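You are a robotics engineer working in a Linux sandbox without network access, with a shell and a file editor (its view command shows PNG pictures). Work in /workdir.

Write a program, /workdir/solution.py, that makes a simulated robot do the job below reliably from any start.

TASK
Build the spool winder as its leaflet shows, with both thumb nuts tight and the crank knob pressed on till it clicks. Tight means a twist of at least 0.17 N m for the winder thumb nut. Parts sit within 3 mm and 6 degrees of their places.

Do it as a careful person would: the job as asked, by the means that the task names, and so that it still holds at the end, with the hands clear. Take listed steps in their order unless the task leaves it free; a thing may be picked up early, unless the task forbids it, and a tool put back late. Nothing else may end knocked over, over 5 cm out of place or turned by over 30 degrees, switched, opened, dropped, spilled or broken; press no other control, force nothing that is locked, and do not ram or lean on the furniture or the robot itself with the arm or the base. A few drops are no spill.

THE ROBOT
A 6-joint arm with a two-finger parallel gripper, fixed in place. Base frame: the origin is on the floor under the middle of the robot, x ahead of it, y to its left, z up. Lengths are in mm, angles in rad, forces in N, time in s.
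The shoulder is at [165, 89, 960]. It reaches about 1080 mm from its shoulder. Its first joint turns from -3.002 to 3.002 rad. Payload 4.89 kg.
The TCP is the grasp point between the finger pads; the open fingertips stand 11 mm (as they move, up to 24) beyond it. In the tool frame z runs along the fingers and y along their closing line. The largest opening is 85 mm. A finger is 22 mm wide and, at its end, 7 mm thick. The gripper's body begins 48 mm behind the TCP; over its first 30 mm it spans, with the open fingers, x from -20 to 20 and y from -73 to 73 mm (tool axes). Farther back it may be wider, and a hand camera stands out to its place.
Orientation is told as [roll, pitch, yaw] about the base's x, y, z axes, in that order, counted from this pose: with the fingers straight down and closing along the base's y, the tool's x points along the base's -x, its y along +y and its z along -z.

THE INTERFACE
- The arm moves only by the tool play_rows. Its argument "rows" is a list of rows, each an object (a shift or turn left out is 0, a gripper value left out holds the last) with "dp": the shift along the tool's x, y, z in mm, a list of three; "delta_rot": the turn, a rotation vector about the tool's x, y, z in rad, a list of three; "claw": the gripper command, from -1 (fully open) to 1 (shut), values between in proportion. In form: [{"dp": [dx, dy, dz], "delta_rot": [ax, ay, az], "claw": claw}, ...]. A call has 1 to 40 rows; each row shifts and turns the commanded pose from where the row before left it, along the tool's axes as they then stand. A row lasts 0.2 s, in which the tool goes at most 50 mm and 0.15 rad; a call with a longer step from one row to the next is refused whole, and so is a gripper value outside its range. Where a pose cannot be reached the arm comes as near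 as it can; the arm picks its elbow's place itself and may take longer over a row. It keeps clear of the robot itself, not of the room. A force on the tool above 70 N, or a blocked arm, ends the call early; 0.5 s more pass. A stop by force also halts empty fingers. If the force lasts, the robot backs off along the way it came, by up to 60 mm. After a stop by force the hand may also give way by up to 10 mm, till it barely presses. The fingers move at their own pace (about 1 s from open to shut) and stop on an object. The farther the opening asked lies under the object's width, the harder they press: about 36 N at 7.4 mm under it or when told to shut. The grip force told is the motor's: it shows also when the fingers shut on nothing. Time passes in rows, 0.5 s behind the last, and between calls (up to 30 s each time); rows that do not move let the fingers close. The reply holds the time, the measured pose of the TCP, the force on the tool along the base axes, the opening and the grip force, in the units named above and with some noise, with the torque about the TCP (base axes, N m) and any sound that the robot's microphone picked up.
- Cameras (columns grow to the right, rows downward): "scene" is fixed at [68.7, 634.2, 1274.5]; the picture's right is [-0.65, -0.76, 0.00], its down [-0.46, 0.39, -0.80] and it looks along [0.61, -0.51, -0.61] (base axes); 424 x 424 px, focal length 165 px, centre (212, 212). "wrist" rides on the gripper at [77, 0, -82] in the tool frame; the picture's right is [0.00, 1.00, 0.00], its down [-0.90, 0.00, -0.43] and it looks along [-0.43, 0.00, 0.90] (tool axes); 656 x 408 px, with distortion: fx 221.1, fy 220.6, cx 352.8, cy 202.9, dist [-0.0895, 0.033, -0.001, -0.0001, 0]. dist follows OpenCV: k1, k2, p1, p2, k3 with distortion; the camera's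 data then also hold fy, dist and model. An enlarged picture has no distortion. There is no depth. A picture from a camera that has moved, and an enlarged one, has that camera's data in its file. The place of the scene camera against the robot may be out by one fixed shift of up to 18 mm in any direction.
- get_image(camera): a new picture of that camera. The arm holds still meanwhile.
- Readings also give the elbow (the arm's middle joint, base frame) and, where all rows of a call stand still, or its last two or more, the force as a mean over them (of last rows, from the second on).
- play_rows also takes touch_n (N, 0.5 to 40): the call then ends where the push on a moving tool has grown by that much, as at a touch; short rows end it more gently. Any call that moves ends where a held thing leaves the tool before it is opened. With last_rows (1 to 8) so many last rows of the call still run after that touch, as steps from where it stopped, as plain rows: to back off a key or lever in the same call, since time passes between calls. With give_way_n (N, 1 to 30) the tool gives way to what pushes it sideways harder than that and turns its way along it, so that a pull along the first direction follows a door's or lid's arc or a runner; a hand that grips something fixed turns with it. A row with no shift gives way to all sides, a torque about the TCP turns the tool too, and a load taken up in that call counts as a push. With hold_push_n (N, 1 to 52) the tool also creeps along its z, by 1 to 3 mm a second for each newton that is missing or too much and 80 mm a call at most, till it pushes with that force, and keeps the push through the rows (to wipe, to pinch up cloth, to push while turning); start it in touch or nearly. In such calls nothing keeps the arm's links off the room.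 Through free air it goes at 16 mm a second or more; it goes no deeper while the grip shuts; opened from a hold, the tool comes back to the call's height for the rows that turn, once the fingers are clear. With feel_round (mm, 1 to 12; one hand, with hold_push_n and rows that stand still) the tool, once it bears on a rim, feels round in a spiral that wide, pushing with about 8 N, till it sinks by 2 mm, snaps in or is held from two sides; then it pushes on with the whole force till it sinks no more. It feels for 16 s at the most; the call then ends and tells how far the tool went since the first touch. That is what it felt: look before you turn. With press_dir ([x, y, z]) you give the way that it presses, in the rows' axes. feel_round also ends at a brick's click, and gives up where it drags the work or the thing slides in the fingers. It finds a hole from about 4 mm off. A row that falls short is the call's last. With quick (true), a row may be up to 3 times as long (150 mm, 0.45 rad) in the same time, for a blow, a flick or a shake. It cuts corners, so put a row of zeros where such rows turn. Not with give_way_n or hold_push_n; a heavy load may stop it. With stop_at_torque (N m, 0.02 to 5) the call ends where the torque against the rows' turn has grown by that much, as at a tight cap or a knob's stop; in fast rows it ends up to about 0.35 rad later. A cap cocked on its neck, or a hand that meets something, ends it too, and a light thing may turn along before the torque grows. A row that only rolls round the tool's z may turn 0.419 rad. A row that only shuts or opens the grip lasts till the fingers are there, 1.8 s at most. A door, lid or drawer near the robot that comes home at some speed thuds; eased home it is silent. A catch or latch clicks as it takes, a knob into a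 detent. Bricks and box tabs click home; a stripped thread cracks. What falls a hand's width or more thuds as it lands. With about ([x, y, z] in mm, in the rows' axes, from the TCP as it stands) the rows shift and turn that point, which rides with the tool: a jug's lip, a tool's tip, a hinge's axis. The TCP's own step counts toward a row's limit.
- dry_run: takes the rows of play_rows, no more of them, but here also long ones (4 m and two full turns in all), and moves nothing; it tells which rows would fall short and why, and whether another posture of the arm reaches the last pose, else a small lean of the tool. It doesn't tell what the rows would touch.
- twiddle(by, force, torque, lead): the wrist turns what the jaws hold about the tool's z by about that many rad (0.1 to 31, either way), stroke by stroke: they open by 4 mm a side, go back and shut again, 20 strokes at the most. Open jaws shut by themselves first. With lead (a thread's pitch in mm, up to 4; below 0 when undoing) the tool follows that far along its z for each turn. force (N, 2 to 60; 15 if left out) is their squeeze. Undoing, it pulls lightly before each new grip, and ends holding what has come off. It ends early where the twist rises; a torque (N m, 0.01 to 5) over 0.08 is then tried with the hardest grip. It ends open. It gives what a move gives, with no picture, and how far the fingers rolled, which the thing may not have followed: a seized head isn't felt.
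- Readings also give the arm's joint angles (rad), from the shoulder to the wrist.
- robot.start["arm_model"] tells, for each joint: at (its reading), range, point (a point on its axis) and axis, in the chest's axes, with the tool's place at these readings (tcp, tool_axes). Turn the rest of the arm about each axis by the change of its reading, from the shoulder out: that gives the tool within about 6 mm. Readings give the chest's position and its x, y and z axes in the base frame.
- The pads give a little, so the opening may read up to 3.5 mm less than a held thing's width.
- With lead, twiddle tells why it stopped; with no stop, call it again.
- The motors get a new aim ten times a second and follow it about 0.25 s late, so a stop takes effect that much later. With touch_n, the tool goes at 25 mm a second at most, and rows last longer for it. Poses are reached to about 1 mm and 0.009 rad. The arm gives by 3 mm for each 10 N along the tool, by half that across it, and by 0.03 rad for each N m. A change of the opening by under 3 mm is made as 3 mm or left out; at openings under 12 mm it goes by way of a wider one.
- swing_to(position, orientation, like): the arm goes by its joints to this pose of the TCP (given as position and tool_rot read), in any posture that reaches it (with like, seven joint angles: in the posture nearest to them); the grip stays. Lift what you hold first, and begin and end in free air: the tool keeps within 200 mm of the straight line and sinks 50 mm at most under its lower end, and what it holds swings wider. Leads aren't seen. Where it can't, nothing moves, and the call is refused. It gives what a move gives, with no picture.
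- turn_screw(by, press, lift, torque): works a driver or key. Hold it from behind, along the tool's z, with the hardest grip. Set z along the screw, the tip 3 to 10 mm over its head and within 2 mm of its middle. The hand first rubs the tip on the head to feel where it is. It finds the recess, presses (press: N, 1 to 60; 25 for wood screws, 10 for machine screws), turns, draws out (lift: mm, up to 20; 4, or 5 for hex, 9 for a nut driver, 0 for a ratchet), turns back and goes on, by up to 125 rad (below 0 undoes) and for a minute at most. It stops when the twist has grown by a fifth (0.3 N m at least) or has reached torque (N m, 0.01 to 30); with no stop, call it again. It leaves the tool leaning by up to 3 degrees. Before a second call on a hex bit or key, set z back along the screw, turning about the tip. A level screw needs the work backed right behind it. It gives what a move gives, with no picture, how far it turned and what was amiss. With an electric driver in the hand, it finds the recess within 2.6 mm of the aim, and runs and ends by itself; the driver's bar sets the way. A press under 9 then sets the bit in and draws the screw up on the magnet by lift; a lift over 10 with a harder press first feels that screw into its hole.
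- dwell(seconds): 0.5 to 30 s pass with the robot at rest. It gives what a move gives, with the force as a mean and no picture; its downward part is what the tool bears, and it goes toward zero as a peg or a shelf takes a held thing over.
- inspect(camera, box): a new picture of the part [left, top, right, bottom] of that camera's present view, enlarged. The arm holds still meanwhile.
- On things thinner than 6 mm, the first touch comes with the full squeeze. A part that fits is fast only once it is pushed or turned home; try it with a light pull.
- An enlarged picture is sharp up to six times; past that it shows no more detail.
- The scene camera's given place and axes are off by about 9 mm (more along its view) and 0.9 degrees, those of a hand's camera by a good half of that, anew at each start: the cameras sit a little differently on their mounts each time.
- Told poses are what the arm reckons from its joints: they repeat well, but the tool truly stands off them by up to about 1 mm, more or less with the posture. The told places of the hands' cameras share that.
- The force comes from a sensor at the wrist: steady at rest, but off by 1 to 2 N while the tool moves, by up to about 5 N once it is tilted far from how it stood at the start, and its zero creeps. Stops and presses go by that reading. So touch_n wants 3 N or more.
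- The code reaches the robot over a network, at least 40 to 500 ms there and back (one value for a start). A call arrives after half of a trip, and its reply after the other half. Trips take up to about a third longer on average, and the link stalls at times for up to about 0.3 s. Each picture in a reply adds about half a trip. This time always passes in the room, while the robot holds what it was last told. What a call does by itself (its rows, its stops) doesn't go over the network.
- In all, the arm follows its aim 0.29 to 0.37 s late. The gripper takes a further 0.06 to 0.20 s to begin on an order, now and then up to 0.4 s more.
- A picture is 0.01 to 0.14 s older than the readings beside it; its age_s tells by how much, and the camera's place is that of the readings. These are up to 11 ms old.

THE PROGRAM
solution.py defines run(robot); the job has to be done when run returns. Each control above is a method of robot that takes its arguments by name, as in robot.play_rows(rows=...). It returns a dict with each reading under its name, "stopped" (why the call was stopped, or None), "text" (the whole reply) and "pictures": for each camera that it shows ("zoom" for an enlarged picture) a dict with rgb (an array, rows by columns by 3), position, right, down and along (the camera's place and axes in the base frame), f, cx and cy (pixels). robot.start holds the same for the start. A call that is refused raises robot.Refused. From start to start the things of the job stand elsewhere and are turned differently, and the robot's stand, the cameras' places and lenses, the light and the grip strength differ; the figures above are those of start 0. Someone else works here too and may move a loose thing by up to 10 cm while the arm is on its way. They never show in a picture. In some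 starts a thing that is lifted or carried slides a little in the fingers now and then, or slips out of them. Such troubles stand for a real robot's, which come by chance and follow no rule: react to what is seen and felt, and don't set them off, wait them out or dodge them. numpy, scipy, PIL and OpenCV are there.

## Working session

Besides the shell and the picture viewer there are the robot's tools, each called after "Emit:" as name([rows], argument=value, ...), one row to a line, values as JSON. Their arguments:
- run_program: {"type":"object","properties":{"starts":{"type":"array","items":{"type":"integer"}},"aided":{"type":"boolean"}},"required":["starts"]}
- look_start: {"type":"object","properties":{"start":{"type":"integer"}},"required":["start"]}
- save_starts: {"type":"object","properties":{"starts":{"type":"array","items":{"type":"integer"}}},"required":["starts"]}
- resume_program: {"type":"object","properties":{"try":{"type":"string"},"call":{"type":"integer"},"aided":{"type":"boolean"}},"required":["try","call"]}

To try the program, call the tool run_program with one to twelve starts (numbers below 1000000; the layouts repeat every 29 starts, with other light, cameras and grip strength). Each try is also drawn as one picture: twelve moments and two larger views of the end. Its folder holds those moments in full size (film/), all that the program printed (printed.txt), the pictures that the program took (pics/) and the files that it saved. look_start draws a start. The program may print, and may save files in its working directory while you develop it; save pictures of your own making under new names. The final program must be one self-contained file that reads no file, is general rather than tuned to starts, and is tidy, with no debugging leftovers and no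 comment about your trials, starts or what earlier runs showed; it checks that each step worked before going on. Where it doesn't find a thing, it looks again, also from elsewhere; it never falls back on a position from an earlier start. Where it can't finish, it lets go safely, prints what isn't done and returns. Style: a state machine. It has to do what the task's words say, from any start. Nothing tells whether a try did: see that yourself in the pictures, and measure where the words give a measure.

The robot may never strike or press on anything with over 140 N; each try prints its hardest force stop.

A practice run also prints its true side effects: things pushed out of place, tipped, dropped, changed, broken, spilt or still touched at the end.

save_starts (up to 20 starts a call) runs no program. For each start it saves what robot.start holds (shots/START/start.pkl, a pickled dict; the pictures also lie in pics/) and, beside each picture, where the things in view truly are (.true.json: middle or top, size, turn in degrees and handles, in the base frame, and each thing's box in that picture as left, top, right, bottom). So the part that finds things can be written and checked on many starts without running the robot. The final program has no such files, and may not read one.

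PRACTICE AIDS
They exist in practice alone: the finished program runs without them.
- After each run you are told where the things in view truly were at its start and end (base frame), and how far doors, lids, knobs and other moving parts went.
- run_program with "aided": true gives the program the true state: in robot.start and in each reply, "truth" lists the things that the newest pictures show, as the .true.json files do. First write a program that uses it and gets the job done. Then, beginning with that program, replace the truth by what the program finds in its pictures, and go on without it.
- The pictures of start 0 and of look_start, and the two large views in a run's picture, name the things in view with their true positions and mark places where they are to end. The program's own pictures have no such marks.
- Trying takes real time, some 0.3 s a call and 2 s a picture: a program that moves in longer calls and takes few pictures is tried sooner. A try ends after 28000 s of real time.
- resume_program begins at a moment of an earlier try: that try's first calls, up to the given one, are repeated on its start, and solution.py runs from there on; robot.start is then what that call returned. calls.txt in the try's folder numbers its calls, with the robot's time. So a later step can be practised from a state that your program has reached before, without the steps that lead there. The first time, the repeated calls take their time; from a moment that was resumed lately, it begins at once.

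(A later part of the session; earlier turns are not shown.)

Emit:
run_program(starts=[3,10,16,17,19,1,7,12], aided=true)

```text
start 3: the program ran to its end; ended at 2458 s after 1162 calls; force stops 0; side effects: none; picture: runs/025_start3/film.png
truly, at the start (base frame, mm): steel axle middle [806.0, 171.0, 776.0], turned -45.0 degrees; steel axle middle [836.0, 141.0, 776.0], turned -45.0 degrees; gear spacer middle [640.0, 371.0, 755.0], turned -108.0 degrees; gear spacer middle [879.0, 20.0, 755.0], turned 174.0 degrees; bridge pillar middle [699.0, -151.0, 766.0], turned -129.0 degrees; crank gear middle [380.0, 566.0, 779.0], turned 53.0 degrees; double gear middle [256.0, 498.0, 761.0], turned 110.0 degrees; idler gear middle [494.0, 459.0, 759.0], turned 0.0 degrees; spindle gear middle [308.0, 359.0, 773.0], turned 36.0 degrees; gear bridge middle [497.0, 155.0, 764.0], turned -45.0 degrees; winder crank middle [702.0, 317.0, 763.0], turned -168.0 degrees; spool hub middle [706.0, -46.0, 780.0], turned 32.0 degrees; guide post middle [925.0, 52.0, 810.0], turned -45.0 degrees; guide roller middle [909.0, 218.0, 748.0], turned -15.0 degrees; winder thumb nut middle [762.0, 277.0, 749.0], turned 131.0 degrees; winder thumb nut middle [420.0, 115.0, 751.0], turned -152.0 degrees
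truly, at the end (base frame, mm): steel axle middle [572.0, 257.0, 780.0], turned -32.0 degrees; steel axle middle [612.0, 216.0, 780.0], turned 8.0 degrees; gear spacer middle [612.0, 216.0, 771.0], turned -124.0 degrees; crank gear middle [531.0, 298.0, 795.0], turned 43.0 degrees; double gear middle [572.0, 257.0, 781.0], turned 38.0 degrees; idler gear middle [612.0, 216.0, 787.0], turned -63.0 degrees; spindle gear middle [642.0, 186.0, 801.0], turned 2.0 degrees; gear bridge middle [585.0, 243.0, 804.0], turned -45.0 degrees; winder crank middle [543.0, 286.0, 824.0], turned -47.0 degrees; spool hub middle [642.0, 187.0, 841.0], turned 92.0 degrees; guide post middle [622.0, 289.0, 812.0], turned 96.0 degrees; guide roller middle [622.0, 289.0, 860.0], turned -30.0 degrees; winder thumb nut middle [489.0, 340.0, 816.0], turned -150.0 degrees; crank knob middle [557.0, 271.0, 836.0], turned 33.0 degrees; winder base middle [595.0, 252.0, 786.0], turned -45.0 degrees; winder kit board middle [566.0, 221.0, 751.0], turned -45.0 degrees
DROP 1 axle [94. 60. 73.]
Setback in FIT: the arm stopped on its way: dropped
DROP 2 axle [115.  44.  73.]
Setback in FIT: the arm stopped on its way: dropped
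No axle is seen where one was taken to be.
DROP 3 axle [264.  86. 127.]
Setback in FIT: the arm stopped on its way: dropped
DROP 7 double gear [-206.   15.  124.]
Setback in FIT: the arm stopped on its way: dropped
DROP 11 guide post [  5.  88. 105.]
Setback in SET_DOWN: the arm stopped on its way: dropped
DROP 13 thumb nut [ -53. -123.   73.]
Setback in FIT: the arm stopped on its way: dropped
A thumb nut bears a twist of 0.30 N m.
DROP 14 thumb nut [122.  78.  99.]
Setback in FIT: the arm stopped on its way: dropped
A thumb nut bears a twist of 0.30 N m.
DROP 15 crank [-26.  72.  87.]
Setback in FIT: the arm stopped on its way: dropped
DROP 16 spool hub [180. -44. 127.]
Setback in FIT: the arm stopped on its way: dropped
Setback in FIT: the guide post does not find its way in
Setback in FIT: the guide post does not find its way in
Setback in PICK: the crank knob is no longer where it was measured
DROP 19 guide roller [ 41.  96. 150.]
Setback in FIT: the arm stopped on its way: dropped
The spool winder is built.
calls 1162 pics 293 clock 2458.4 real 1699

start 10: the program ran to its end; ended at 2140 s after 1096 calls; force stops 0; side effects: none; picture: runs/025_start10/film.png
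truly, at the start (base frame, mm): steel axle middle [649.0, 641.0, 776.0], turned 0.0 degrees; steel axle middle [691.0, 641.0, 776.0], turned 0.0 degrees; steel axle middle [733.0, 641.0, 776.0], turned 0.0 degrees; gear spacer middle [400.0, 367.0, 755.0], turned -91.0 degrees; gear spacer middle [726.0, 725.0, 746.0], turned -108.0 degrees; crank gear middle [32.0, 618.0, 777.0], turned -6.0 degrees; double gear middle [81.0, 458.0, 765.0], turned 141.0 degrees; idler gear middle [241.0, 636.0, 759.0], turned -71.0 degrees; spindle gear middle [199.0, 419.0, 773.0], turned -67.0 degrees; gear bridge middle [442.0, 411.0, 764.0], turned 0.0 degrees; winder crank middle [635.0, 413.0, 763.0], turned -40.0 degrees; spool hub middle [804.0, 425.0, 780.0], turned 76.0 degrees; guide post middle [817.0, 641.0, 810.0], turned 0.0 degrees; guide roller middle [739.0, 327.0, 753.0], turned 115.0 degrees; winder thumb nut middle [702.0, 491.0, 756.0], turned 169.0 degrees; winder thumb nut middle [620.0, 355.0, 756.0], turned 38.0 degrees
truly, at the end (base frame, mm): crank gear middle [366.0, 536.0, 795.0], turned 2.0 degrees; double gear middle [423.0, 537.0, 781.0], turned 119.0 degrees; gear bridge middle [442.0, 536.0, 804.0], turned 0.0 degrees; winder crank middle [383.0, 537.0, 824.0], turned 2.0 degrees; spool hub middle [523.0, 537.0, 841.0], turned 105.0 degrees; guide roller middle [739.0, 327.0, 753.0], turned 115.0 degrees; crank knob middle [804.0, 712.0, 750.0], turned 139.0 degrees; folded teal t-shirt middle [991.0, 511.0, 771.0], turned 1.0 degrees; teal t-shirt middle [1002.0, 800.0, 775.0], its own corners (two of the hem, then the upper outer ends) [[1062.0, 824.0, 741.0], [1012.0, 777.0, 741.0], [895.0, 810.0, 741.0], [978.0, 839.0, 741.0]], the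 middle of its top edge [986.0, 822.0, 816.0], 17% lying open; folded teal t-shirt middle [987.0, 519.0, 750.0], turned -1.0 degrees; winder leaflet middle [676.0, 954.0, 873.0], turned 3.0 degrees; winder base middle [443.0, 549.0, 786.0], turned 0.0 degrees; winder kit board middle [444.0, 506.0, 751.0], turned 0.0 degrees; towel middle [429.0, 787.0, 767.0], its own corners [[428.0, 727.0, 741.0], [498.0, 789.0, 759.0], [450.0, 724.0, 790.0], [305.0, 793.0, 741.0]], 22% lying open
DROP 0 axle [ 3. 44. 73.]
Setback in FIT: the arm stopped on its way: dropped
DROP 2 axle [135.  48.  95.]
Setback in FIT: the arm stopped on its way: dropped
DROP 4 spacer [38.  0. 89.]
Setback in FIT: the arm stopped on its way: dropped
No spacer is seen where one was taken to be.
DROP 5 spacer [ 78.  -0. 104.]
Setback in FIT: the arm stopped on its way: dropped
No spacer is seen where one was taken to be.
DROP 6 crank gear [-238.   64.  101.]
Setback in FIT: the arm stopped on its way: dropped
DROP 8 idler gear [-133.   83.   66.]
Setback in FIT: the arm stopped on its way: dropped
DROP 11 pillar [135.  -0. 113.]
Setback in FIT: the arm stopped on its way: dropped
No pillar is seen where one was taken to be.
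No pillar is seen where one was taken to be.
DROP 12 bridge [  2. -84.  98.]
Setback in FIT: the arm stopped on its way: dropped
A thumb nut bears a twist of 0.30 N m.
DROP 14 thumb nut [189. -17. 103.]
Setback in FIT: the arm stopped on its way: dropped
A thumb nut bears a twist of 0.30 N m.
DROP 17 guide post [115.  91. 123.]
Setback in FIT: the arm stopped on its way: dropped
Setback in FIT: the arm stopped on its way: stopped in row 4: the held thing left the tool; the commanded pose is now the measured one
Setback in MAKE_ROOM: the hand has no room to take or fit the crank knob
Setback in MAKE_ROOM: the hand has no room to take or fit the crank knob
Setback in MAKE_ROOM: the hand has no room to take or fit the crank knob
Setback in MAKE_ROOM: the hand has no room to take or fit the crank knob
Setback in MAKE_ROOM: the hand has no room to take or fit the crank knob
Setback in MAKE_ROOM: the hand has no room to take or fit the crank knob
Setback in MAKE_ROOM: the hand has no room to take or fit the crank knob
GAVE UP at 18 crank knob
Not done: crank knob, guide roller
calls 1096 pics 288 clock 2139.7 real 1446

start 16: the program ran to its end; ended at 1266 s after 572 calls; force stops 0; side effects: none; picture: runs/025_start16/film.png
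truly, at the start (base frame, mm): steel axle middle [841.0, 65.0, 776.0], turned -45.0 degrees; steel axle middle [871.0, 35.0, 776.0], turned -45.0 degrees; steel axle middle [901.0, 6.0, 776.0], turned -45.0 degrees; steel axle middle [931.0, -24.0, 776.0], turned -45.0 degrees; gear spacer middle [665.0, 270.0, 755.0], turned 103.0 degrees; bridge pillar middle [793.0, -160.0, 766.0], turned 126.0 degrees; bridge pillar middle [975.0, 11.0, 749.0], turned -45.0 degrees; crank gear middle [331.0, 432.0, 777.0], turned 25.0 degrees; double gear middle [363.0, 272.0, 765.0], turned 132.0 degrees; idler gear middle [544.0, 343.0, 759.0], turned 71.0 degrees; spindle gear middle [411.0, 202.0, 773.0], turned 47.0 degrees; gear bridge middle [532.0, 49.0, 764.0], turned -45.0 degrees; winder crank middle [685.0, -162.0, 763.0], turned -45.0 degrees; spool hub middle [749.0, -233.0, 780.0], turned -105.0 degrees; guide post middle [960.0, -54.0, 810.0], turned -45.0 degrees; guide roller middle [781.0, -81.0, 757.0], turned -67.0 degrees
truly, at the end (base frame, mm): steel axle middle [567.0, 191.0, 780.0], turned -45.0 degrees; gear spacer middle [665.0, 270.0, 755.0], turned 103.0 degrees; bridge pillar middle [793.0, -160.0, 766.0], turned 126.0 degrees; crank gear middle [331.0, 432.0, 777.0], turned 25.0 degrees; double gear middle [363.0, 272.0, 765.0], turned 132.0 degrees; idler gear middle [544.0, 343.0, 759.0], turned 71.0 degrees; spindle gear middle [411.0, 202.0, 773.0], turned 47.0 degrees; gear bridge middle [532.0, 49.0, 764.0], turned -45.0 degrees; winder crank middle [685.0, -162.0, 763.0], turned -45.0 degrees; spool hub middle [749.0, -233.0, 780.0], turned -105.0 degrees; guide post middle [960.0, -54.0, 810.0], turned -45.0 degrees; guide roller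 middle [781.0, -81.0, 757.0], turned -67.0 degrees; winder thumb nut middle [648.0, -86.0, 756.0], turned -118.0 degrees; winder base middle [631.0, 146.0, 786.0], turned -45.0 degrees; winder kit board middle [601.0, 115.0, 751.0], turned -45.0 degrees; towel middle [789.0, 324.0, 767.0], its own corners [[746.0, 282.0, 741.0], [839.0, 276.0, 759.0], [760.0, 264.0, 790.0], [706.0, 416.0, 741.0]], 22% lying open
DROP 1 axle [57. 41. 73.]
Setback in FIT: the arm stopped on its way: dropped
No axle is seen where one was taken to be.
Setback in CHECK: the axle stands 4.6 mm off its seat
DROP 3 axle [ 81.   0. 130.]
Setback in FIT: the arm stopped on its way: dropped
No axle is seen where one was taken to be.
No axle is seen where one was taken to be.
No axle is seen where one was taken to be.
No axle is seen where one was taken to be.
No axle is seen where one was taken to be.
No axle is seen where one was taken to be.
No axle is seen where one was taken to be.
No axle is seen where one was taken to be.
No axle is seen where one was taken to be.
GAVE UP at 3 axle
Not done: axle, spacer, spacer, crank gear, double gear, idler gear, spindle gear, pillar, pillar, bridge, thumb nut, thumb nut, crank, spool hub, guide post, crank knob, guide roller
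calls 572 pics 203 clock 1265.6 real 967

start 17: the program ran to its end; ended at 1170 s after 630 calls; force stops 0; side effects: none; picture: runs/025_start17/film.png
truly, at the start (base frame, mm): steel axle middle [871.0, 177.0, 776.0], turned -45.0 degrees; steel axle middle [901.0, 147.0, 776.0], turned -45.0 degrees; steel axle middle [931.0, 117.0, 776.0], turned -45.0 degrees; gear spacer middle [735.0, 84.0, 755.0], turned 47.0 degrees; gear spacer middle [548.0, 84.0, 755.0], turned -136.0 degrees; bridge pillar middle [960.0, 270.0, 757.0], turned -61.0 degrees; bridge pillar middle [834.0, 328.0, 757.0], turned -20.0 degrees; crank gear middle [420.0, 581.0, 779.0], turned 114.0 degrees; double gear middle [301.0, 506.0, 765.0], turned -79.0 degrees; idler gear middle [385.0, 366.0, 759.0], turned 105.0 degrees; spindle gear middle [457.0, 438.0, 773.0], turned 128.0 degrees; gear bridge middle [532.0, 190.0, 764.0], turned -45.0 degrees; winder crank middle [725.0, 365.0, 763.0], turned 105.0 degrees; spool hub middle [643.0, 6.0, 780.0], turned 46.0 degrees; guide post middle [960.0, 88.0, 810.0], turned -45.0 degrees; guide roller middle [954.0, 156.0, 753.0], turned -14.0 degrees
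truly, at the end (base frame, mm): steel axle middle [607.0, 292.0, 780.0], turned -34.0 degrees; steel axle middle [648.0, 252.0, 780.0], turned -35.0 degrees; bridge pillar middle [716.0, 182.0, 782.0], turned -76.0 degrees; bridge pillar middle [525.0, 375.0, 782.0], turned -39.0 degrees; crank gear middle [567.0, 333.0, 795.0], turned 46.0 degrees; double gear middle [607.0, 292.0, 781.0], turned -97.0 degrees; idler gear middle [648.0, 252.0, 787.0], turned 48.0 degrees; spindle gear middle [677.0, 222.0, 801.0], turned 90.0 degrees; gear bridge middle [566.0, 219.0, 760.0], turned -45.0 degrees; winder crank middle [726.0, 365.0, 763.0], turned 105.0 degrees; spool hub middle [643.0, 6.0, 780.0], turned 46.0 degrees; guide post middle [960.0, 88.0, 810.0], turned -45.0 degrees; guide roller middle [955.0, 157.0, 753.0], turned -14.0 degrees; winder thumb nut middle [854.0, 280.0, 747.0], turned 82.0 degrees; crank knob middle [846.0, 16.0, 759.0], turned -153.0 degrees; winder kit board middle [601.0, 256.0, 751.0], turned -45.0 degrees
DROP 2 axle [38.  1. 72.]
Setback in FIT: the arm stopped on its way: dropped
No axle is seen where one was taken to be.
DROP 3 axle [242.  78. 126.]
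Setback in FIT: the arm stopped on its way: dropped
DROP 5 spacer [  90. -148.   54.]
Setback in FIT: the arm stopped on its way: dropped
DROP 10 pillar [-137.    0.  115.]
Setback in FIT: the arm stopped on its way: dropped
No pillar is seen where one was taken to be.
Setback in PICK: the pillar is no longer where it was measured
DROP 12 bridge [ 0.  1. 99.]
Setback in FIT: the arm stopped on its way: dropped
No bridge is seen where one was taken to be.
Setback in MAKE_ROOM: the hand has no room to take or fit the bridge
Setback in MAKE_ROOM: the hand has no room to take or fit the bridge
Setback in MAKE_ROOM: the hand has no room to take or fit the bridge
Setback in MAKE_ROOM: the hand has no room to take or fit the bridge
Setback in MAKE_ROOM: the hand has no room to take or fit the bridge
Setback in MAKE_ROOM: the hand has no room to take or fit the bridge
GAVE UP at 12 bridge
Not done: bridge, thumb nut, thumb nut, crank, spool hub, guide post, crank knob, guide roller
calls 630 pics 179 clock 1169.8 real 809

start 19: the program ran to its end; ended at 2609 s after 1147 calls; force stops 0; side effects: none; picture: runs/025_start19/film.png
truly, at the start (base frame, mm): steel axle middle [549.0, 691.0, 776.0], turned 0.0 degrees; steel axle middle [591.0, 691.0, 776.0], turned 0.0 degrees; steel axle middle [633.0, 691.0, 776.0], turned 0.0 degrees; steel axle middle [675.0, 691.0, 776.0], turned 0.0 degrees; gear spacer middle [537.0, 568.0, 755.0], turned -131.0 degrees; gear spacer middle [538.0, 790.0, 746.0], turned -81.0 degrees; bridge pillar middle [586.0, 834.0, 757.0], turned -53.0 degrees; bridge pillar middle [737.0, 489.0, 766.0], turned 5.0 degrees; crank gear middle [28.0, 670.0, 779.0], turned 18.0 degrees; double gear middle [-16.0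, 505.0, 765.0], turned -17.0 degrees; idler gear middle [143.0, 692.0, 759.0], turned 145.0 degrees; spindle gear middle [147.0, 412.0, 773.0], turned -109.0 degrees; gear bridge middle [342.0, 461.0, 764.0], turned 0.0 degrees; winder crank middle [415.0, 720.0, 763.0], turned -116.0 degrees; spool hub middle [698.0, 414.0, 780.0], turned 124.0 degrees; guide post middle [717.0, 691.0, 810.0], turned 0.0 degrees
truly, at the end (base frame, mm): steel axle middle [324.0, 586.0, 780.0], turned 3.0 degrees; steel axle middle [381.0, 586.0, 780.0], turned 0.0 degrees; bridge pillar middle [207.0, 586.0, 782.0], turned -53.0 degrees; crank gear middle [267.0, 586.0, 795.0], turned 2.0 degrees; double gear middle [324.0, 586.0, 781.0], turned -36.0 degrees; idler gear middle [381.0, 586.0, 787.0], turned 88.0 degrees; spindle gear middle [424.0, 586.0, 801.0], turned -135.0 degrees; gear bridge middle [343.0, 585.0, 804.0], turned 0.0 degrees; winder crank middle [283.0, 587.0, 819.0], turned 2.0 degrees; spool hub middle [698.0, 414.0, 780.0], turned 124.0 degrees; guide post middle [718.0, 691.0, 810.0], turned 0.0 degrees; guide roller middle [682.0, 619.0, 757.0], turned 21.0 degrees; winder thumb nut middle [207.0, 586.0, 816.0], turned -15.0 degrees; winder thumb nut middle [479.0, 586.0, 816.0], turned -34.0 degrees; winder base middle [344.0, 599.0, 786.0], turned 0.0 degrees; winder kit board middle [345.0, 556.0, 751.0], turned 0.0 degrees
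DROP 0 axle [-57.  11.  73.]
Setback in FIT: the arm stopped on its way: dropped
DROP 1 axle [37. 32. 73.]
Setback in FIT: the arm stopped on its way: dropped
DROP 2 axle [97. 34. 73.]
Setback in FIT: the arm stopped on its way: dropped
DROP 4 spacer [160. -11. 103.]
Setback in FIT: the arm stopped on its way: dropped
No spacer is seen where one was taken to be.
No spacer is seen where one was taken to be.
No spacer is seen where one was taken to be.
DROP 7 double gear [-246.  -27.   79.]
Setback in FIT: the arm stopped on its way: dropped
Setback in PICK: the idler gear is no longer where it was measured
No idler gear is seen where one was taken to be.
DROP 8 idler gear [-207.   58.   63.]
Setback in FIT: the arm stopped on its way: dropped
DROP 9 spindle gear [-136. -115.   61.]
Setback in FIT: the arm stopped on its way: dropped
DROP 13 thumb nut [105. -36. 105.]
Setback in FIT: the arm stopped on its way: dropped
A thumb nut bears a twist of 0.30 N m.
A thumb nut bears a twist of 0.30 N m.
DROP 15 crank [-31.  49. 106.]
Setback in FIT: the arm stopped on its way: dropped
Setback in CHECK: the crank stands 6.9 mm off its seat
Setback in CHECK: the crank stands 6.7 mm off its seat
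Setback in CHECK: the crank stands 6.9 mm off its seat
Setback in CHECK: the crank stands 7.0 mm off its seat
Setback in CHECK: the crank stands 6.8 mm off its seat
Setback in CHECK: the crank stands 6.7 mm off its seat
GAVE UP at 15 crank
Not done: crank, spool hub, guide post, crank knob, guide roller
calls 1147 pics 313 clock 2608.5 real 1715

start 1: the program ran to its end; ended at 1382 s after 708 calls; force stops 0; side effects: none; picture: runs/025_start1/film.png
truly, at the start (base frame, mm): steel axle middle [901.0, 76.0, 776.0], turned -45.0 degrees; steel axle middle [931.0, 47.0, 776.0], turned -45.0 degrees; gear spacer middle [754.0, 313.0, 746.0], turned -117.0 degrees; bridge pillar middle [820.0, 276.0, 757.0], turned -166.0 degrees; bridge pillar middle [625.0, -72.0, 766.0], turned 62.0 degrees; crank gear middle [408.0, 499.0, 779.0], turned -55.0 degrees; double gear middle [263.0, 457.0, 756.0], turned -52.0 degrees; idler gear middle [546.0, 430.0, 759.0], turned -24.0 degrees; spindle gear middle [317.0, 305.0, 773.0], turned 132.0 degrees; gear bridge middle [532.0, 119.0, 764.0], turned -45.0 degrees; winder crank middle [830.0, 69.0, 763.0], turned 18.0 degrees; spool hub middle [824.0, -95.0, 780.0], turned 6.0 degrees; guide post middle [960.0, 17.0, 810.0], turned -45.0 degrees; guide roller middle [714.0, -160.0, 757.0], turned 60.0 degrees; winder thumb nut middle [682.0, -127.0, 756.0], turned -168.0 degrees; crank knob middle [852.0, -12.0, 759.0], turned -169.0 degrees
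truly, at the end (base frame, mm): steel axle middle [608.0, 221.0, 780.0], turned -24.0 degrees; steel axle middle [648.0, 181.0, 780.0], turned -38.0 degrees; bridge pillar middle [524.0, 304.0, 782.0], turned 169.0 degrees; bridge pillar middle [717.0, 112.0, 782.0], turned 90.0 degrees; crank gear middle [568.0, 262.0, 795.0], turned -43.0 degrees; double gear middle [608.0, 221.0, 781.0], turned -78.0 degrees; idler gear middle [648.0, 181.0, 787.0], turned -91.0 degrees; spindle gear middle [679.0, 150.0, 801.0], turned 75.0 degrees; gear bridge middle [571.0, 156.0, 754.0], turned -45.0 degrees; winder crank middle [830.0, 69.0, 763.0], turned 18.0 degrees; spool hub middle [825.0, -95.0, 780.0], turned 6.0 degrees; guide post middle [960.0, 17.0, 810.0], turned -45.0 degrees; guide roller middle [714.0, -160.0, 757.0], turned 60.0 degrees; winder thumb nut middle [750.0, 69.0, 756.0], turned -54.0 degrees; winder thumb nut middle [682.0, -127.0, 756.0], turned -168.0 degrees; winder base middle [631.0, 216.0, 786.0], turned -45.0 degrees
DROP 1 axle [55. 42. 73.]
Setback in FIT: the arm stopped on its way: dropped
DROP 2 axle [115.  44.  72.]
Setback in FIT: the arm stopped on its way: dropped
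DROP 4 spacer [39.  0. 87.]
Setback in FIT: the arm stopped on its way: dropped
No spacer is seen where one was taken to be.
DROP 6 crank gear [-243.   49.   81.]
Setback in FIT: the arm stopped on its way: dropped
DROP 8 idler gear [-78.  64. 113.]
Setback in FIT: the arm stopped on its way: dropped
DROP 10 pillar [-92.  49. 115.]
Setback in FIT: the arm stopped on its way: dropped
DROP 11 pillar [157. -39. 114.]
Setback in FIT: the arm stopped on its way: dropped
DROP 12 bridge [  0.  -0. 100.]
Setback in FIT: the arm stopped on its way: dropped
No bridge is seen where one was taken to be.
Setback in MAKE_ROOM: the hand has no room to take or fit the bridge
Setback in MAKE_ROOM: the hand has no room to take or fit the bridge
Setback in MAKE_ROOM: the hand has no room to take or fit the bridge
Setback in MAKE_ROOM: the hand has no room to take or fit the bridge
Setback in MAKE_ROOM: the hand has no room to take or fit the bridge
Setback in MAKE_ROOM: the hand has no room to take or fit the bridge
GAVE UP at 12 bridge
Not done: bridge, thumb nut, thumb nut, crank, spool hub, guide post, crank knob, guide roller
calls 708 pics 197 clock 1382.3 real 868

start 7: the program ran to its end; ended at 1318 s after 595 calls; force stops 0; side effects: none; picture: runs/025_start7/film.png
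truly, at the start (base frame, mm): steel axle middle [599.0, 691.0, 776.0], turned 0.0 degrees; steel axle middle [641.0, 691.0, 776.0], turned 0.0 degrees; steel axle middle [683.0, 691.0, 776.0], turned 0.0 degrees; steel axle middle [725.0, 691.0, 776.0], turned 0.0 degrees; gear spacer middle [518.0, 503.0, 755.0], turned -9.0 degrees; gear spacer middle [654.0, 735.0, 746.0], turned 123.0 degrees; bridge pillar middle [506.0, 409.0, 766.0], turned 35.0 degrees; bridge pillar middle [695.0, 656.0, 766.0], turned 49.0 degrees; crank gear middle [130.0, 621.0, 779.0], turned -90.0 degrees; double gear middle [4.0, 537.0, 765.0], turned 73.0 degrees; idler gear middle [155.0, 455.0, 759.0], turned 126.0 degrees; spindle gear middle [77.0, 434.0, 773.0], turned 101.0 degrees; gear bridge middle [392.0, 461.0, 764.0], turned 0.0 degrees; winder crank middle [538.0, 751.0, 754.0], turned -21.0 degrees; spool hub middle [649.0, 389.0, 780.0], turned -176.0 degrees; guide post middle [767.0, 691.0, 810.0], turned 0.0 degrees
truly, at the end (base frame, mm): steel axle middle [577.0, 647.0, 753.0], turned 80.0 degrees; gear spacer middle [654.0, 735.0, 746.0], turned 123.0 degrees; bridge pillar middle [695.0, 656.0, 766.0], turned 49.0 degrees; crank gear middle [130.0, 621.0, 779.0], turned -90.0 degrees; double gear middle [4.0, 537.0, 765.0], turned 73.0 degrees; idler gear middle [155.0, 455.0, 759.0], turned 126.0 degrees; spindle gear middle [77.0, 434.0, 773.0], turned 101.0 degrees; gear bridge middle [392.0, 461.0, 764.0], turned 0.0 degrees; winder crank middle [538.0, 751.0, 754.0], turned -21.0 degrees; spool hub middle [649.0, 389.0, 780.0], turned -176.0 degrees; guide post middle [767.0, 691.0, 810.0], turned 0.0 degrees; guide roller middle [689.0, 603.0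, 757.0], turned 6.0 degrees; crank knob middle [650.0, 787.0, 750.0], turned -165.0 degrees; folded teal t-shirt middle [942.0, 560.0, 771.0], turned 1.0 degrees; folded teal t-shirt middle [937.0, 569.0, 750.0], turned -1.0 degrees; winder leaflet middle [604.0, 1018.0, 873.0], turned 2.0 degrees
DROP 2 axle [74. 18. 95.]
Setback in FIT: the arm stopped on its way: dropped
No axle is seen where one was taken to be.
No axle is seen where one was taken to be.
No axle is seen where one was taken to be.
No axle is seen where one was taken to be.
No axle is seen where one was taken to be.
No axle is seen where one was taken to be.
No axle is seen where one was taken to be.
No axle is seen where one was taken to be.
GAVE UP at 3 axle
Not done: axle, spacer, spacer, crank gear, double gear, idler gear, spindle gear, pillar, pillar, bridge, thumb nut, thumb nut, crank, spool hub, guide post, crank knob, guide roller
calls 595 pics 214 clock 1317.7 real 1048

start 12: the program ran to its end; ended at 1118 s after 521 calls; force stops 0; side effects: none; picture: runs/025_start12/film.png
truly, at the start (base frame, mm): steel axle middle [599.0, 641.0, 776.0], turned 0.0 degrees; steel axle middle [641.0, 641.0, 776.0], turned 0.0 degrees; steel axle middle [683.0, 641.0, 776.0], turned 0.0 degrees; steel axle middle [725.0, 641.0, 776.0], turned 0.0 degrees; gear spacer middle [532.0, 463.0, 755.0], turned 39.0 degrees; gear spacer middle [773.0, 585.0, 755.0], turned -120.0 degrees; bridge pillar middle [778.0, 464.0, 766.0], turned -7.0 degrees; bridge pillar middle [779.0, 783.0, 757.0], turned 87.0 degrees; crank gear middle [-20.0, 611.0, 777.0], turned 154.0 degrees; double gear middle [-38.0, 458.0, 756.0], turned -87.0 degrees; idler gear middle [139.0,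 429.0, 759.0], turned -169.0 degrees; spindle gear middle [176.0, 541.0, 773.0], turned -20.0 degrees; gear bridge middle [392.0, 411.0, 764.0], turned 0.0 degrees; winder crank middle [602.0, 395.0, 763.0], turned 154.0 degrees; spool hub middle [700.0, 350.0, 780.0], turned -119.0 degrees; guide post middle [767.0, 641.0, 810.0], turned 0.0 degrees
truly, at the end (base frame, mm): steel axle middle [570.0, 606.0, 753.0], turned -101.0 degrees; steel axle middle [431.0, 536.0, 780.0], turned 14.0 degrees; gear spacer middle [532.0, 463.0, 755.0], turned 39.0 degrees; bridge pillar middle [779.0, 783.0, 757.0], turned 87.0 degrees; crank gear middle [-20.0, 611.0, 777.0], turned 154.0 degrees; double gear middle [-38.0, 458.0, 756.0], turned -87.0 degrees; idler gear middle [139.0, 429.0, 759.0], turned -169.0 degrees; spindle gear middle [176.0, 541.0, 773.0], turned -20.0 degrees; gear bridge middle [392.0, 411.0, 764.0], turned 0.0 degrees; winder crank middle [602.0, 395.0, 763.0], turned 154.0 degrees; spool hub middle [700.0, 350.0, 780.0], turned -119.0 degrees; guide post middle [767.0, 641.0, 810.0], turned 0.0 degrees; guide roller middle [548.0, 711.0, 748.0], turned 37.0 degrees; winder thumb nut middle [484.0, 637.0, 756.0], turned 87.0 degrees; winder thumb nut middle [527.0, 351.0, 756.0], turned 50.0 degrees; crank knob middle [674.0, 734.0, 750.0], turned 143.0 degrees
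DROP 0 axle [135.  91.  71.]
Setback in FIT: the arm stopped on its way: dropped
DROP 1 axle [104.  59.  73.]
Setback in FIT: the arm stopped on its way: dropped
No axle is seen where one was taken to be.
No axle is seen where one was taken to be.
No axle is seen where one was taken to be.
No axle is seen where one was taken to be.
No axle is seen where one was taken to be.
No axle is seen where one was taken to be.
DROP 3 axle [160.  75.  71.]
Setback in FIT: the arm stopped on its way: dropped
GAVE UP at 3 axle
Not done: axle, spacer, spacer, crank gear, double gear, idler gear, spindle gear, pillar, pillar, bridge, thumb nut, thumb nut, crank, spool hub, guide post, crank knob, guide roller
calls 521 pics 196 clock 1117.8 real 907
```

```bash
cd /workdir; cat dev/p9_hand.py dev/p8_grasp.py
```

```text
# ----------------------------------------------------------------------------- handling the parts

GOOD_TWIST, LEAST_TWIST = 0.26, 0.22    # N m that a nut should bear, and has to; the task asks for 0.17


class Hand:
    """Picks a part up, carries it and fits it."""

    def __init__(self, gauge):
        self.gauge, self.pilot, self.arm, self.world = gauge, gauge.pilot, gauge.arm, gauge.world
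        self.part = self.held = self.plan = self.goal = None

    @property
    def holding(self):
        return self.part is not None and -5.0 < self.arm.opening - self.plan.hold.width < 2.5

    @property
    def gap(self):
        """How far the held part stands above its goal."""
        return (self.arm.pose @ self.held).p[2] - self.goal.p[2]

    def check_grip(self):
        if not self.holding:
            raise Setback("the fingers read %.0f mm: they do not hold the %s" % (self.arm.opening, self.part.kind.name))

    def pick(self, part, plan):
        arm, kind, tool = self.arm, part.kind, plan.pick.tool
        part.pose = tool @ plan.held
        terrain = self.world.terrain()
        rise = max(12.0 - terrain.hand_gap(tool, plan.pick.opening, terrain.ROOMY),
                   12.0 + part.pose.apply(kind.points)[:, 2].max() - tool.apply(hand_points(round(plan.pick.opening))[0])[:, 2].min())
        self.pilot.travel(tool.shifted(UP * rise), terrain, opening=plan.pick.opening)
        if not self.gauge.last_look(part):
            raise Setback("the %s is no longer where it was measured" % kind.name)
        tool = part.pose @ plan.held.inverse()
        arm.settle(tool.shifted(UP * rise))
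        if arm.move(tool, step=4.0, touch_n=6.0, rest=1) and arm.pose.p[2] > tool.p[2] + 1.5:
            raise Setback("the fingers met something %.0f mm above the grip" % (arm.pose.p[2] - tool.p[2]))
        if kind.width < THIN and part.pose.tilt > 1.0:
            arm.move(tool.shifted(UP * -2.0), step=0.5, touch_n=3.0)
        self.part, self.plan, self.held = part, plan, plan.held
        arm.set_opening(0.0)
        SHOW(arm, "grip")
        self.check_grip()
        self.held = self.centred(arm.pose.inverse() @ part.pose)
        self.pilot.go(arm.line(arm.aim, arm.aim.shifted(UP * 18.0), 6.0))
        self.check_grip()

    def centred(self, held):
        """The pose that the closing pads give the part: midway between them."""
        if self.plan.hold.slant is None:
            return held.shifted(vec(0.0, -held.apply(self.part.kind.centre)[1], 0.0))
        point = held.p + held.axis * ((self.plan.hold.grip - held.p) @ held.axis)
        held = held.turned(swing_between(held.axis, held.axis * vec(1, 0, 1)), point).shifted(vec(0.0, -point[1], 0.0))
        if self.part.kind is BRIDGE:
            held = held.spun(-wrap(np.arctan2(-held.R[1, 0], held.R[1, 1]), np.pi))
        return held

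    def carry(self, height):
        """Brings the part to this height over its goal, allowing for what it has slid in the fingers."""
        kind = self.part.kind
        self.goal = self.plan.place.tool @ self.plan.held
        over = self.goal.shifted(UP * (height + 12.0))
        self.pilot.travel(over @ self.held.inverse(), self.world.terrain(self.part), load=self.held.apply(kind.points))
        self.check_grip()
        self.held = self.gauge.in_hand(kind, self.held, self.plan.hold.grip)
        self.aim(height)

    def aim(self, height):
        self.arm.settle(self.goal.shifted(UP * height) @ self.held.inverse())
        self.check_grip()
        LOG("aim", (self.world.kit.R.T @ ((self.arm.pose @ self.held).p - self.goal.p)).round(2))

    def lower(self, gap, force, step=1.5):
        """Goes down till the part stands at this gap or bears with this force."""
        self.arm.move(self.arm.aim.shifted(UP * (gap - self.gap)), step=step, touch_n=force)
        SHOW(self.arm, "lower gap %.1f" % self.gap)
        self.check_grip()

    def bear_down(self, poses, force, **options):
        """Follows the poses while the held part is kept pressed down with this force."""
        self.arm.follow(poses, hold_push_n=force, press_dir=(self.arm.aim.R.T @ -UP).tolist(), **options)
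        self.arm.aim = self.arm.pose
        SHOW(self.arm, "bear gap %.1f" % self.gap)
        self.check_grip()

    def twisted(self, angle, centre=None):
        """The way of the tool that turns the held part about the vertical through its foot or the centre."""
        centre = (self.arm.pose @ self.held).p if centre is None else centre
        count = int(np.ceil(abs(angle) / 0.06))
        return [self.arm.aim.turned(UP * angle * k / count, centre) for k in range(1, count + 1)]

    def swing(self, angle, centre):
        """Turns the held, seated part, with the gears under it, about this centre."""
        self.arm.follow(self.twisted(angle, centre), rest=1, touch_n=15.0)
        SHOW(self.arm, "swing %.2f" % angle)

    def slide_home(self, travel):
        """Lowers the part over its peg or into its hole, feeling for the way in where it bears on the rim."""
        end = self.plan.place.drop or -1.5
        self.lower(end, 6.0)
        if self.gap > travel - 3.0:
            self.lower(end, 12.0, step=1.0)
        if self.gap > travel - 3.0:
            for reach in (4.0, 7.0):
                if self.gap > travel - 3.0:
                    self.bear_down([self.arm.aim] * 4, 9.0, feel_round=reach)
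            if self.gap > travel - 3.0:
                raise Setback("the %s does not find its way in" % self.part.kind.name)
            if self.gap > end + 2.5:
                self.lower(end, 6.0)

    def fit_loose(self, travel):
        """A part that catches on a shoulder on its way down is moved in a small circle under a light push."""
        self.slide_home(travel)
        drop = self.plan.place.drop
        for radius in (0.0, 1.0, 1.5):
            if self.gap > drop + 1.5 and radius:
                middle = self.arm.aim
                self.bear_down([middle.shifted(radius * heading(k * np.pi / 6)) for k in range(13)] + [middle], 4.0)
            if self.gap > drop + 1.5:
                self.lower(drop - 4.0, 12.0, step=1.0)

    def fit_gear(self, travel):
        """Where the teeth meet those of its neighbour, the gear is lifted and turned a little."""
        self.slide_home(travel)
        for angle in (0.1, 0.1, -0.3, -0.1):
            if self.gap < 1.5:
                break
            self.pilot.go([self.arm.aim.shifted(UP * 3.0)])
            self.pilot.go(self.twisted(angle))
            self.goal = self.goal.spun(angle)
            self.lower(-1.5, 6.0)

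    def fit_pin(self, travel):
        self.slide_home(travel)
        self.lower(-6.0, 14.0, step=0.7)

    def fit_crank(self, travel):
        self.fit_loose(travel)
        angle = wrap(bearing(self.world.kit.R[:, 0]) - bearing(self.goal.R[:, 0]))
        if self.gap < 2.5 and abs(angle) > 0.05:
            self.swing(angle, self.goal.p)
            self.goal = self.goal.spun(angle)

    def fit_hub(self, travel):
        """The hub's square socket is hidden: it is turned under a light push till it begins to sink."""
        self.lower(-1.5, 5.0)
        way, top = np.sign(self.arm.kin.solve(self.arm.pose)[1]) or 1.0, self.gap
        for _ in range(18):
            if self.gap < top - 1.0 or self.gap < travel - 2.0:
                self.lower(-2.5, 12.0, step=1.0)
                if self.gap < travel - 8.0:
                    return
                top = self.gap
            self.bear_down(self.twisted(0.18 * way), 3.0)
        raise Setback("the hub does not sink onto its square")

    def fit_knob(self, travel):
        self.slide_home(travel)
        if not self.arm.clicks:
            self.lower(-12.0, 30.0, step=0.7)

    def fingers_to(self, tool, opening):
        """Brings the empty fingers down to a pose at a seated part."""
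        self.pilot.travel(tool.shifted(UP * 25.0), self.world.terrain(), opening=opening)
        if self.arm.move(tool, step=3.0, touch_n=6.0, rest=1) and self.arm.pose.p[2] > tool.p[2] + 1.5:
            raise Setback("the fingers met something on their way down")
        self.arm.settle(tool)

    def run_down(self, tool, height):
        """Screws the nut down from this height till it stops; the tool's pose is for the seated nut."""
        for _ in range(6):
            self.arm.settle(tool.shifted(UP * height))
            stopped = self.arm.twiddle(by=31.0, force=15.0, torque=0.25, lead=1.0)
            SHOW(self.arm, "twiddle from %.1f to %.1f" % (height, self.arm.pose.p[2] - tool.p[2]))
            height = max(height - 2.5, 0.0)
            if stopped:
                return
        raise Setback("the nut turns without coming tight")

    def tighten(self, tool):
        """Turns the nut on in small steps with the hardest grip. Returns the twist that it has borne twice."""
        arm, opening, twists = self.arm, self.arm.opening, [0.0, 0.0]
        for _ in range(4):
            arm.settle(tool.turned(UP * 0.45, tool.p))
            rest, steps = arm.twist, 0
            arm.set_opening(0.0)
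            while steps < 18 and sorted(twists)[-2] < GOOD_TWIST:
                self.pilot.go([arm.aim.turned(-UP * 0.05, tool.p)])
                twists, steps = twists + [arm.twist - rest], steps + 1
            arm.set_opening(opening)
            LOG("twists", np.round(twists[-steps:], 2).tolist(), "rest", rest)
            if sorted(twists)[-2] >= GOOD_TWIST:
                break
        return sorted(twists)[-2]

    def press(self, tool):
        """Pushes down on a part with the shut fingertips; the tool's pose is for the first touch."""
        self.fingers_to(tool.shifted(UP * 8.0), 0.0)
        self.arm.move(tool.shifted(UP * -18.0), step=0.7, touch_n=38.0)
        SHOW(self.arm, "press")

    def wind(self, tool, angle, centre):
        """Takes the seated knob with the tool at this pose and turns the crank by it."""
        self.fingers_to(tool, KNOB.width + 12.0)
        self.arm.set_opening(0.0)
        self.swing(angle, centre)
        self.arm.set_opening(KNOB.width + 12.0)

    def withdraw(self, height=15.0):
        self.pilot.go(self.arm.line(self.arm.aim, self.arm.aim.shifted(UP * height), 5.0))

    def set_down(self):
        self.lower(-4.0, 4.0)

    def put_back(self):
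        """Returns the held part to where it was taken from."""
        self.goal, self.plan.place = self.part.pose, self.plan.pick
        self.pilot.travel(self.goal.shifted(UP * 50.0) @ self.held.inverse(), self.world.terrain(self.part),
                          load=self.held.apply(self.part.kind.points))
        self.set_down()
        self.release()
        self.withdraw()

    def let_go(self):
        self.part = None
        self.arm.set_opening(self.plan.pick.opening)
        self.withdraw()

    def release(self):
        part = self.part
        part.pose = (self.arm.pose @ self.held).shifted(-UP * min(self.gap, self.plan.place.drop))
        self.arm.set_opening(self.plan.place.opening)
        self.part = None


# ----------------------------------------------------------------------------- planning a grasp

SPINS = np.arange(24) * np.pi / 12
THIN = 10.0    # a lying part thinner than this is taken with the fingertips on the ground


@dataclass(eq=False)
class Hold:
    """A way for the pads to take a part: its pose and the grip's middle, in the tool frame."""
    cost: float
    slant: float
    held: Pose
    grip: np.ndarray
    width: float


@lru_cache(maxsize=None)
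def holds(kind):
    """The holds that close across the part's axis, the firmest and straightest first."""
    tip, (low, high) = fingertip(kind.width), kind.zone
    line = np.outer(np.linspace(low, high, 160), UP)
    found = []
    for slant in np.radians(span(150, 10)):
        R = turn([0.0, slant, 0.0]) @ TOOL_DOWN
        heights = np.arange(max(low - 3.0, high - 32.0), high + 3.0, 2.0 if slant else 1.0) + 0.7
        asides = span(12, 2) if slant else span(4, 4)
        if kind.width < THIN:
            corner = 11.0 * abs(np.cos(slant)) - kind.width / 2 + vec(0.8, 1.3)
            asides = np.r_[asides, corner, -corner]
        for height, aside in grid(heights, asides):
            held = Pose(UP * tip - R @ vec(aside, 0.0, height), R)
            x, _, z = held.apply(line).T
            inside = np.minimum(11.0 - np.abs(x), np.minimum(tip - z, z - tip + 36.0))
            length = (inside > 1.0).mean() * (high - low)
            if length > min(4.5, 0.3 * kind.width) and inside.max() > min(3.5, 0.22 * kind.width) and held.apply(kind.peg)[2] > -32.0:
                cost = (0.2 * abs(slant) + 3.0 / min(length, 20.0) + 3.0 / min(inside.max(), 9.0) + 0.002 * length
                        + (0.15 if slant else 0.02 * abs(aside)))
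                found.append(Hold(cost, slant, held, held.apply(line[inside > 1.0].mean(0)), kind.width))
    return sorted(found, key=lambda hold: hold.cost)


@lru_cache(maxsize=None)
def end_holds(kind):
    """The holds that take a lying part by its two ends."""
    tip, R = fingertip(kind.height), turn([-np.pi / 2, 0.0, 0.0])
    found = []
    for depth, aside in grid(np.arange(-0.5, kind.width / 2 - 1.0), span(9, 3)):
        grip = vec(aside, 0.0, tip - depth)
        found.append(Hold(6.0 / (depth + 4.0) + 0.04 * abs(aside), None, Pose(grip - R @ kind.centre, R), grip, kind.height))
    return sorted(found, key=lambda hold: hold.cost)


@dataclass
class Stance:
    """Where the tool stands, how wide its fingers open there, and how far short of the seat it lets go."""
    cost: float
    tool: Pose
    opening: float
    drop: float


@dataclass
class Plan:
    cost: float
    pick: Stance
    place: Stance
    held: Pose
    hold: Hold


class Planner:
    """Finds a hold with which the hand has room both to take a part and to put it in its place."""

    ROOM = ((0.0, 12.0, 4), (0.15, 9.0, 2), (0.45, 6.0, 1), (0.9, 4.0, 0))    # cost, spare opening, margin

    def __init__(self, world, part, *without):
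        self.world, self.kin, self.part, self.kind = world, world.kin, part, part.kind
        self.terrain = world.terrain(part, *without)
        self.ends = [part.pose]
        if self.kind.reversible and part.pose.tilt > 1.0:
            self.ends.append(flipped(self.kind, part.pose))
        self.known_picks, self.at_pick = {}, {}

    def posture_cost(self, tool):
        """The cost of the arm's posture, or None where the pose is out of reach or too flat."""
        lean, sideways = np.pi - tool.tilt, abs(tool.R[2, 1])
        if lean > 1.15 or sideways > 0.5 or not all(self.kin.allows(tool.shifted(UP * rise)) for rise in (0.0, 70.0)):
            return None
        spare, roll, _ = self.kin.solve(tool)
        return 0.02 * roll ** 2 + 0.5 * lean ** 2 + 2.0 * sideways ** 2 + 0.3 * ramp(spare, 30.0, 0.0)

    def clears_part(self, tool, held, width):
        """Whether the fingers pass the part itself when they come straight down to this hold."""
        points = held.inverse().apply(np.vstack(hand_points(round(width + 3))))
        points = points[np.linalg.norm(points - self.kind.centre, axis=1) < self.kind.radius + 25.0]
        up = (tool @ held).R[2]
        return not any(self.kind.bulk.reaches(points + rise * up, 1.2) for rise in (0.0, 8.0, 20.0))

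    def stance(self, tool, width, cost, drops):
        least = 0.4 if width < THIN else 1.5
        for drop in drops:
            raised = tool.shifted(UP * drop)

            def fits(spare, margin):
                return all(self.terrain.hand_gap(raised, width + extra, margin) > least for extra in (0.0, spare))

            if fits(*self.ROOM[-1][1:]) and self.kin.allows(raised) and (arm_gap := self.terrain.arm_gap(raised)) > 5.0:
                room, spare = next((room, spare) for room, spare, margin in self.ROOM if fits(spare, margin))
                return Stance(cost + room + 0.06 * drop + ramp(arm_gap, 40.0, 0.0), tool, width + spare, drop)
        return None

    def stances(self, poses, hold, postures, drops=(0.0,)):
        """The stances with room for this hold at each spin of the poses, the best first."""
        back = hold.held.inverse()
        if hold.slant not in postures:
            spun = [(k, pose.spun(spin)) for pose in poses for k, spin in enumerate(SPINS)]
            postures[hold.slant] = [(k, pose, self.posture_cost(pose @ back)) for k, pose in spun]
        found = [(k, self.stance(pose @ back, hold.width, cost, drops))
                 for k, pose, cost in postures[hold.slant] if cost is not None]
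        return sorted((item for item in found if item[1]), key=lambda item: item[1].cost)

    def picks(self, hold):
        """The stances from which the part can be taken with this hold, each with its spin's number."""
        if hold not in self.known_picks:
            self.known_picks[hold] = [(k, pick) for k, pick in self.stances(self.ends, hold, self.at_pick)
                                      if self.clears_part(pick.tool, hold.held.spun(-SPINS[k]), hold.width)]
        return self.known_picks[hold]

    def plan(self, choice, seat, period=0.0, drops=(0.0,)):
        """The best plan, with a hold of this choice, to the seat or to one spun by a multiple of period."""
        stride, best, at_place = max(1, round(period / SPINS[1])), None, {}
        for hold in choice:
            if best and hold.cost >= best.cost:
                break
            if hold.slant in at_place and all(cost is None for _, _, cost in at_place[hold.slant]):
                continue
            picks = self.picks(hold)
            if not picks or best and hold.cost + picks[0][1].cost >= best.cost:
                continue
            for j, place in self.stances([seat], hold, at_place, drops):
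                for k, pick in picks:
                    cost = hold.cost + pick.cost + place.cost
                    if (j - k) % stride == 0 and (best is None or cost < best.cost):
                        best = Plan(cost, pick, place, hold.held.spun(-SPINS[k]), hold)
        return best

    def ways_to_park(self):
        """The choices of holds that can take the part, each with the tilt at which to set it down."""
        kind = self.kind
        ways = [(holds(kind), tilt) for tilt, rests in ((0.0, kind.stands), (np.pi / 2, kind.lies)) if rests]
        if kind.lies and kind.height < 60.0 and self.part.pose.tilt > 1.0:
            ways.append((end_holds(kind), np.pi / 2))
        return [(choice, tilt) for choice, tilt in ways if any(map(self.picks, choice))]

    def park(self, avoid=()):
        """A plan that stands the part up on a free place of the board or, failing that, lays it down there."""
        away = bearing(self.world.kit.R[:, 1])
        for choice, tilt in self.ways_to_park():
            for way in (0.0, 0.8, -0.8, 1.57, -1.57) if tilt else (0.0,):
                R = turn(UP * (away + way)) @ turn([0.0, -tilt, 0.0]) if tilt else self.world.kit.R
                for place in self.world.free_places(self.part, R, avoid):
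                    plan = self.plan(choice, place, self.kind.spin if self.kind is BRIDGE else 0.0)
                    if plan:
                        return plan
        return None
```

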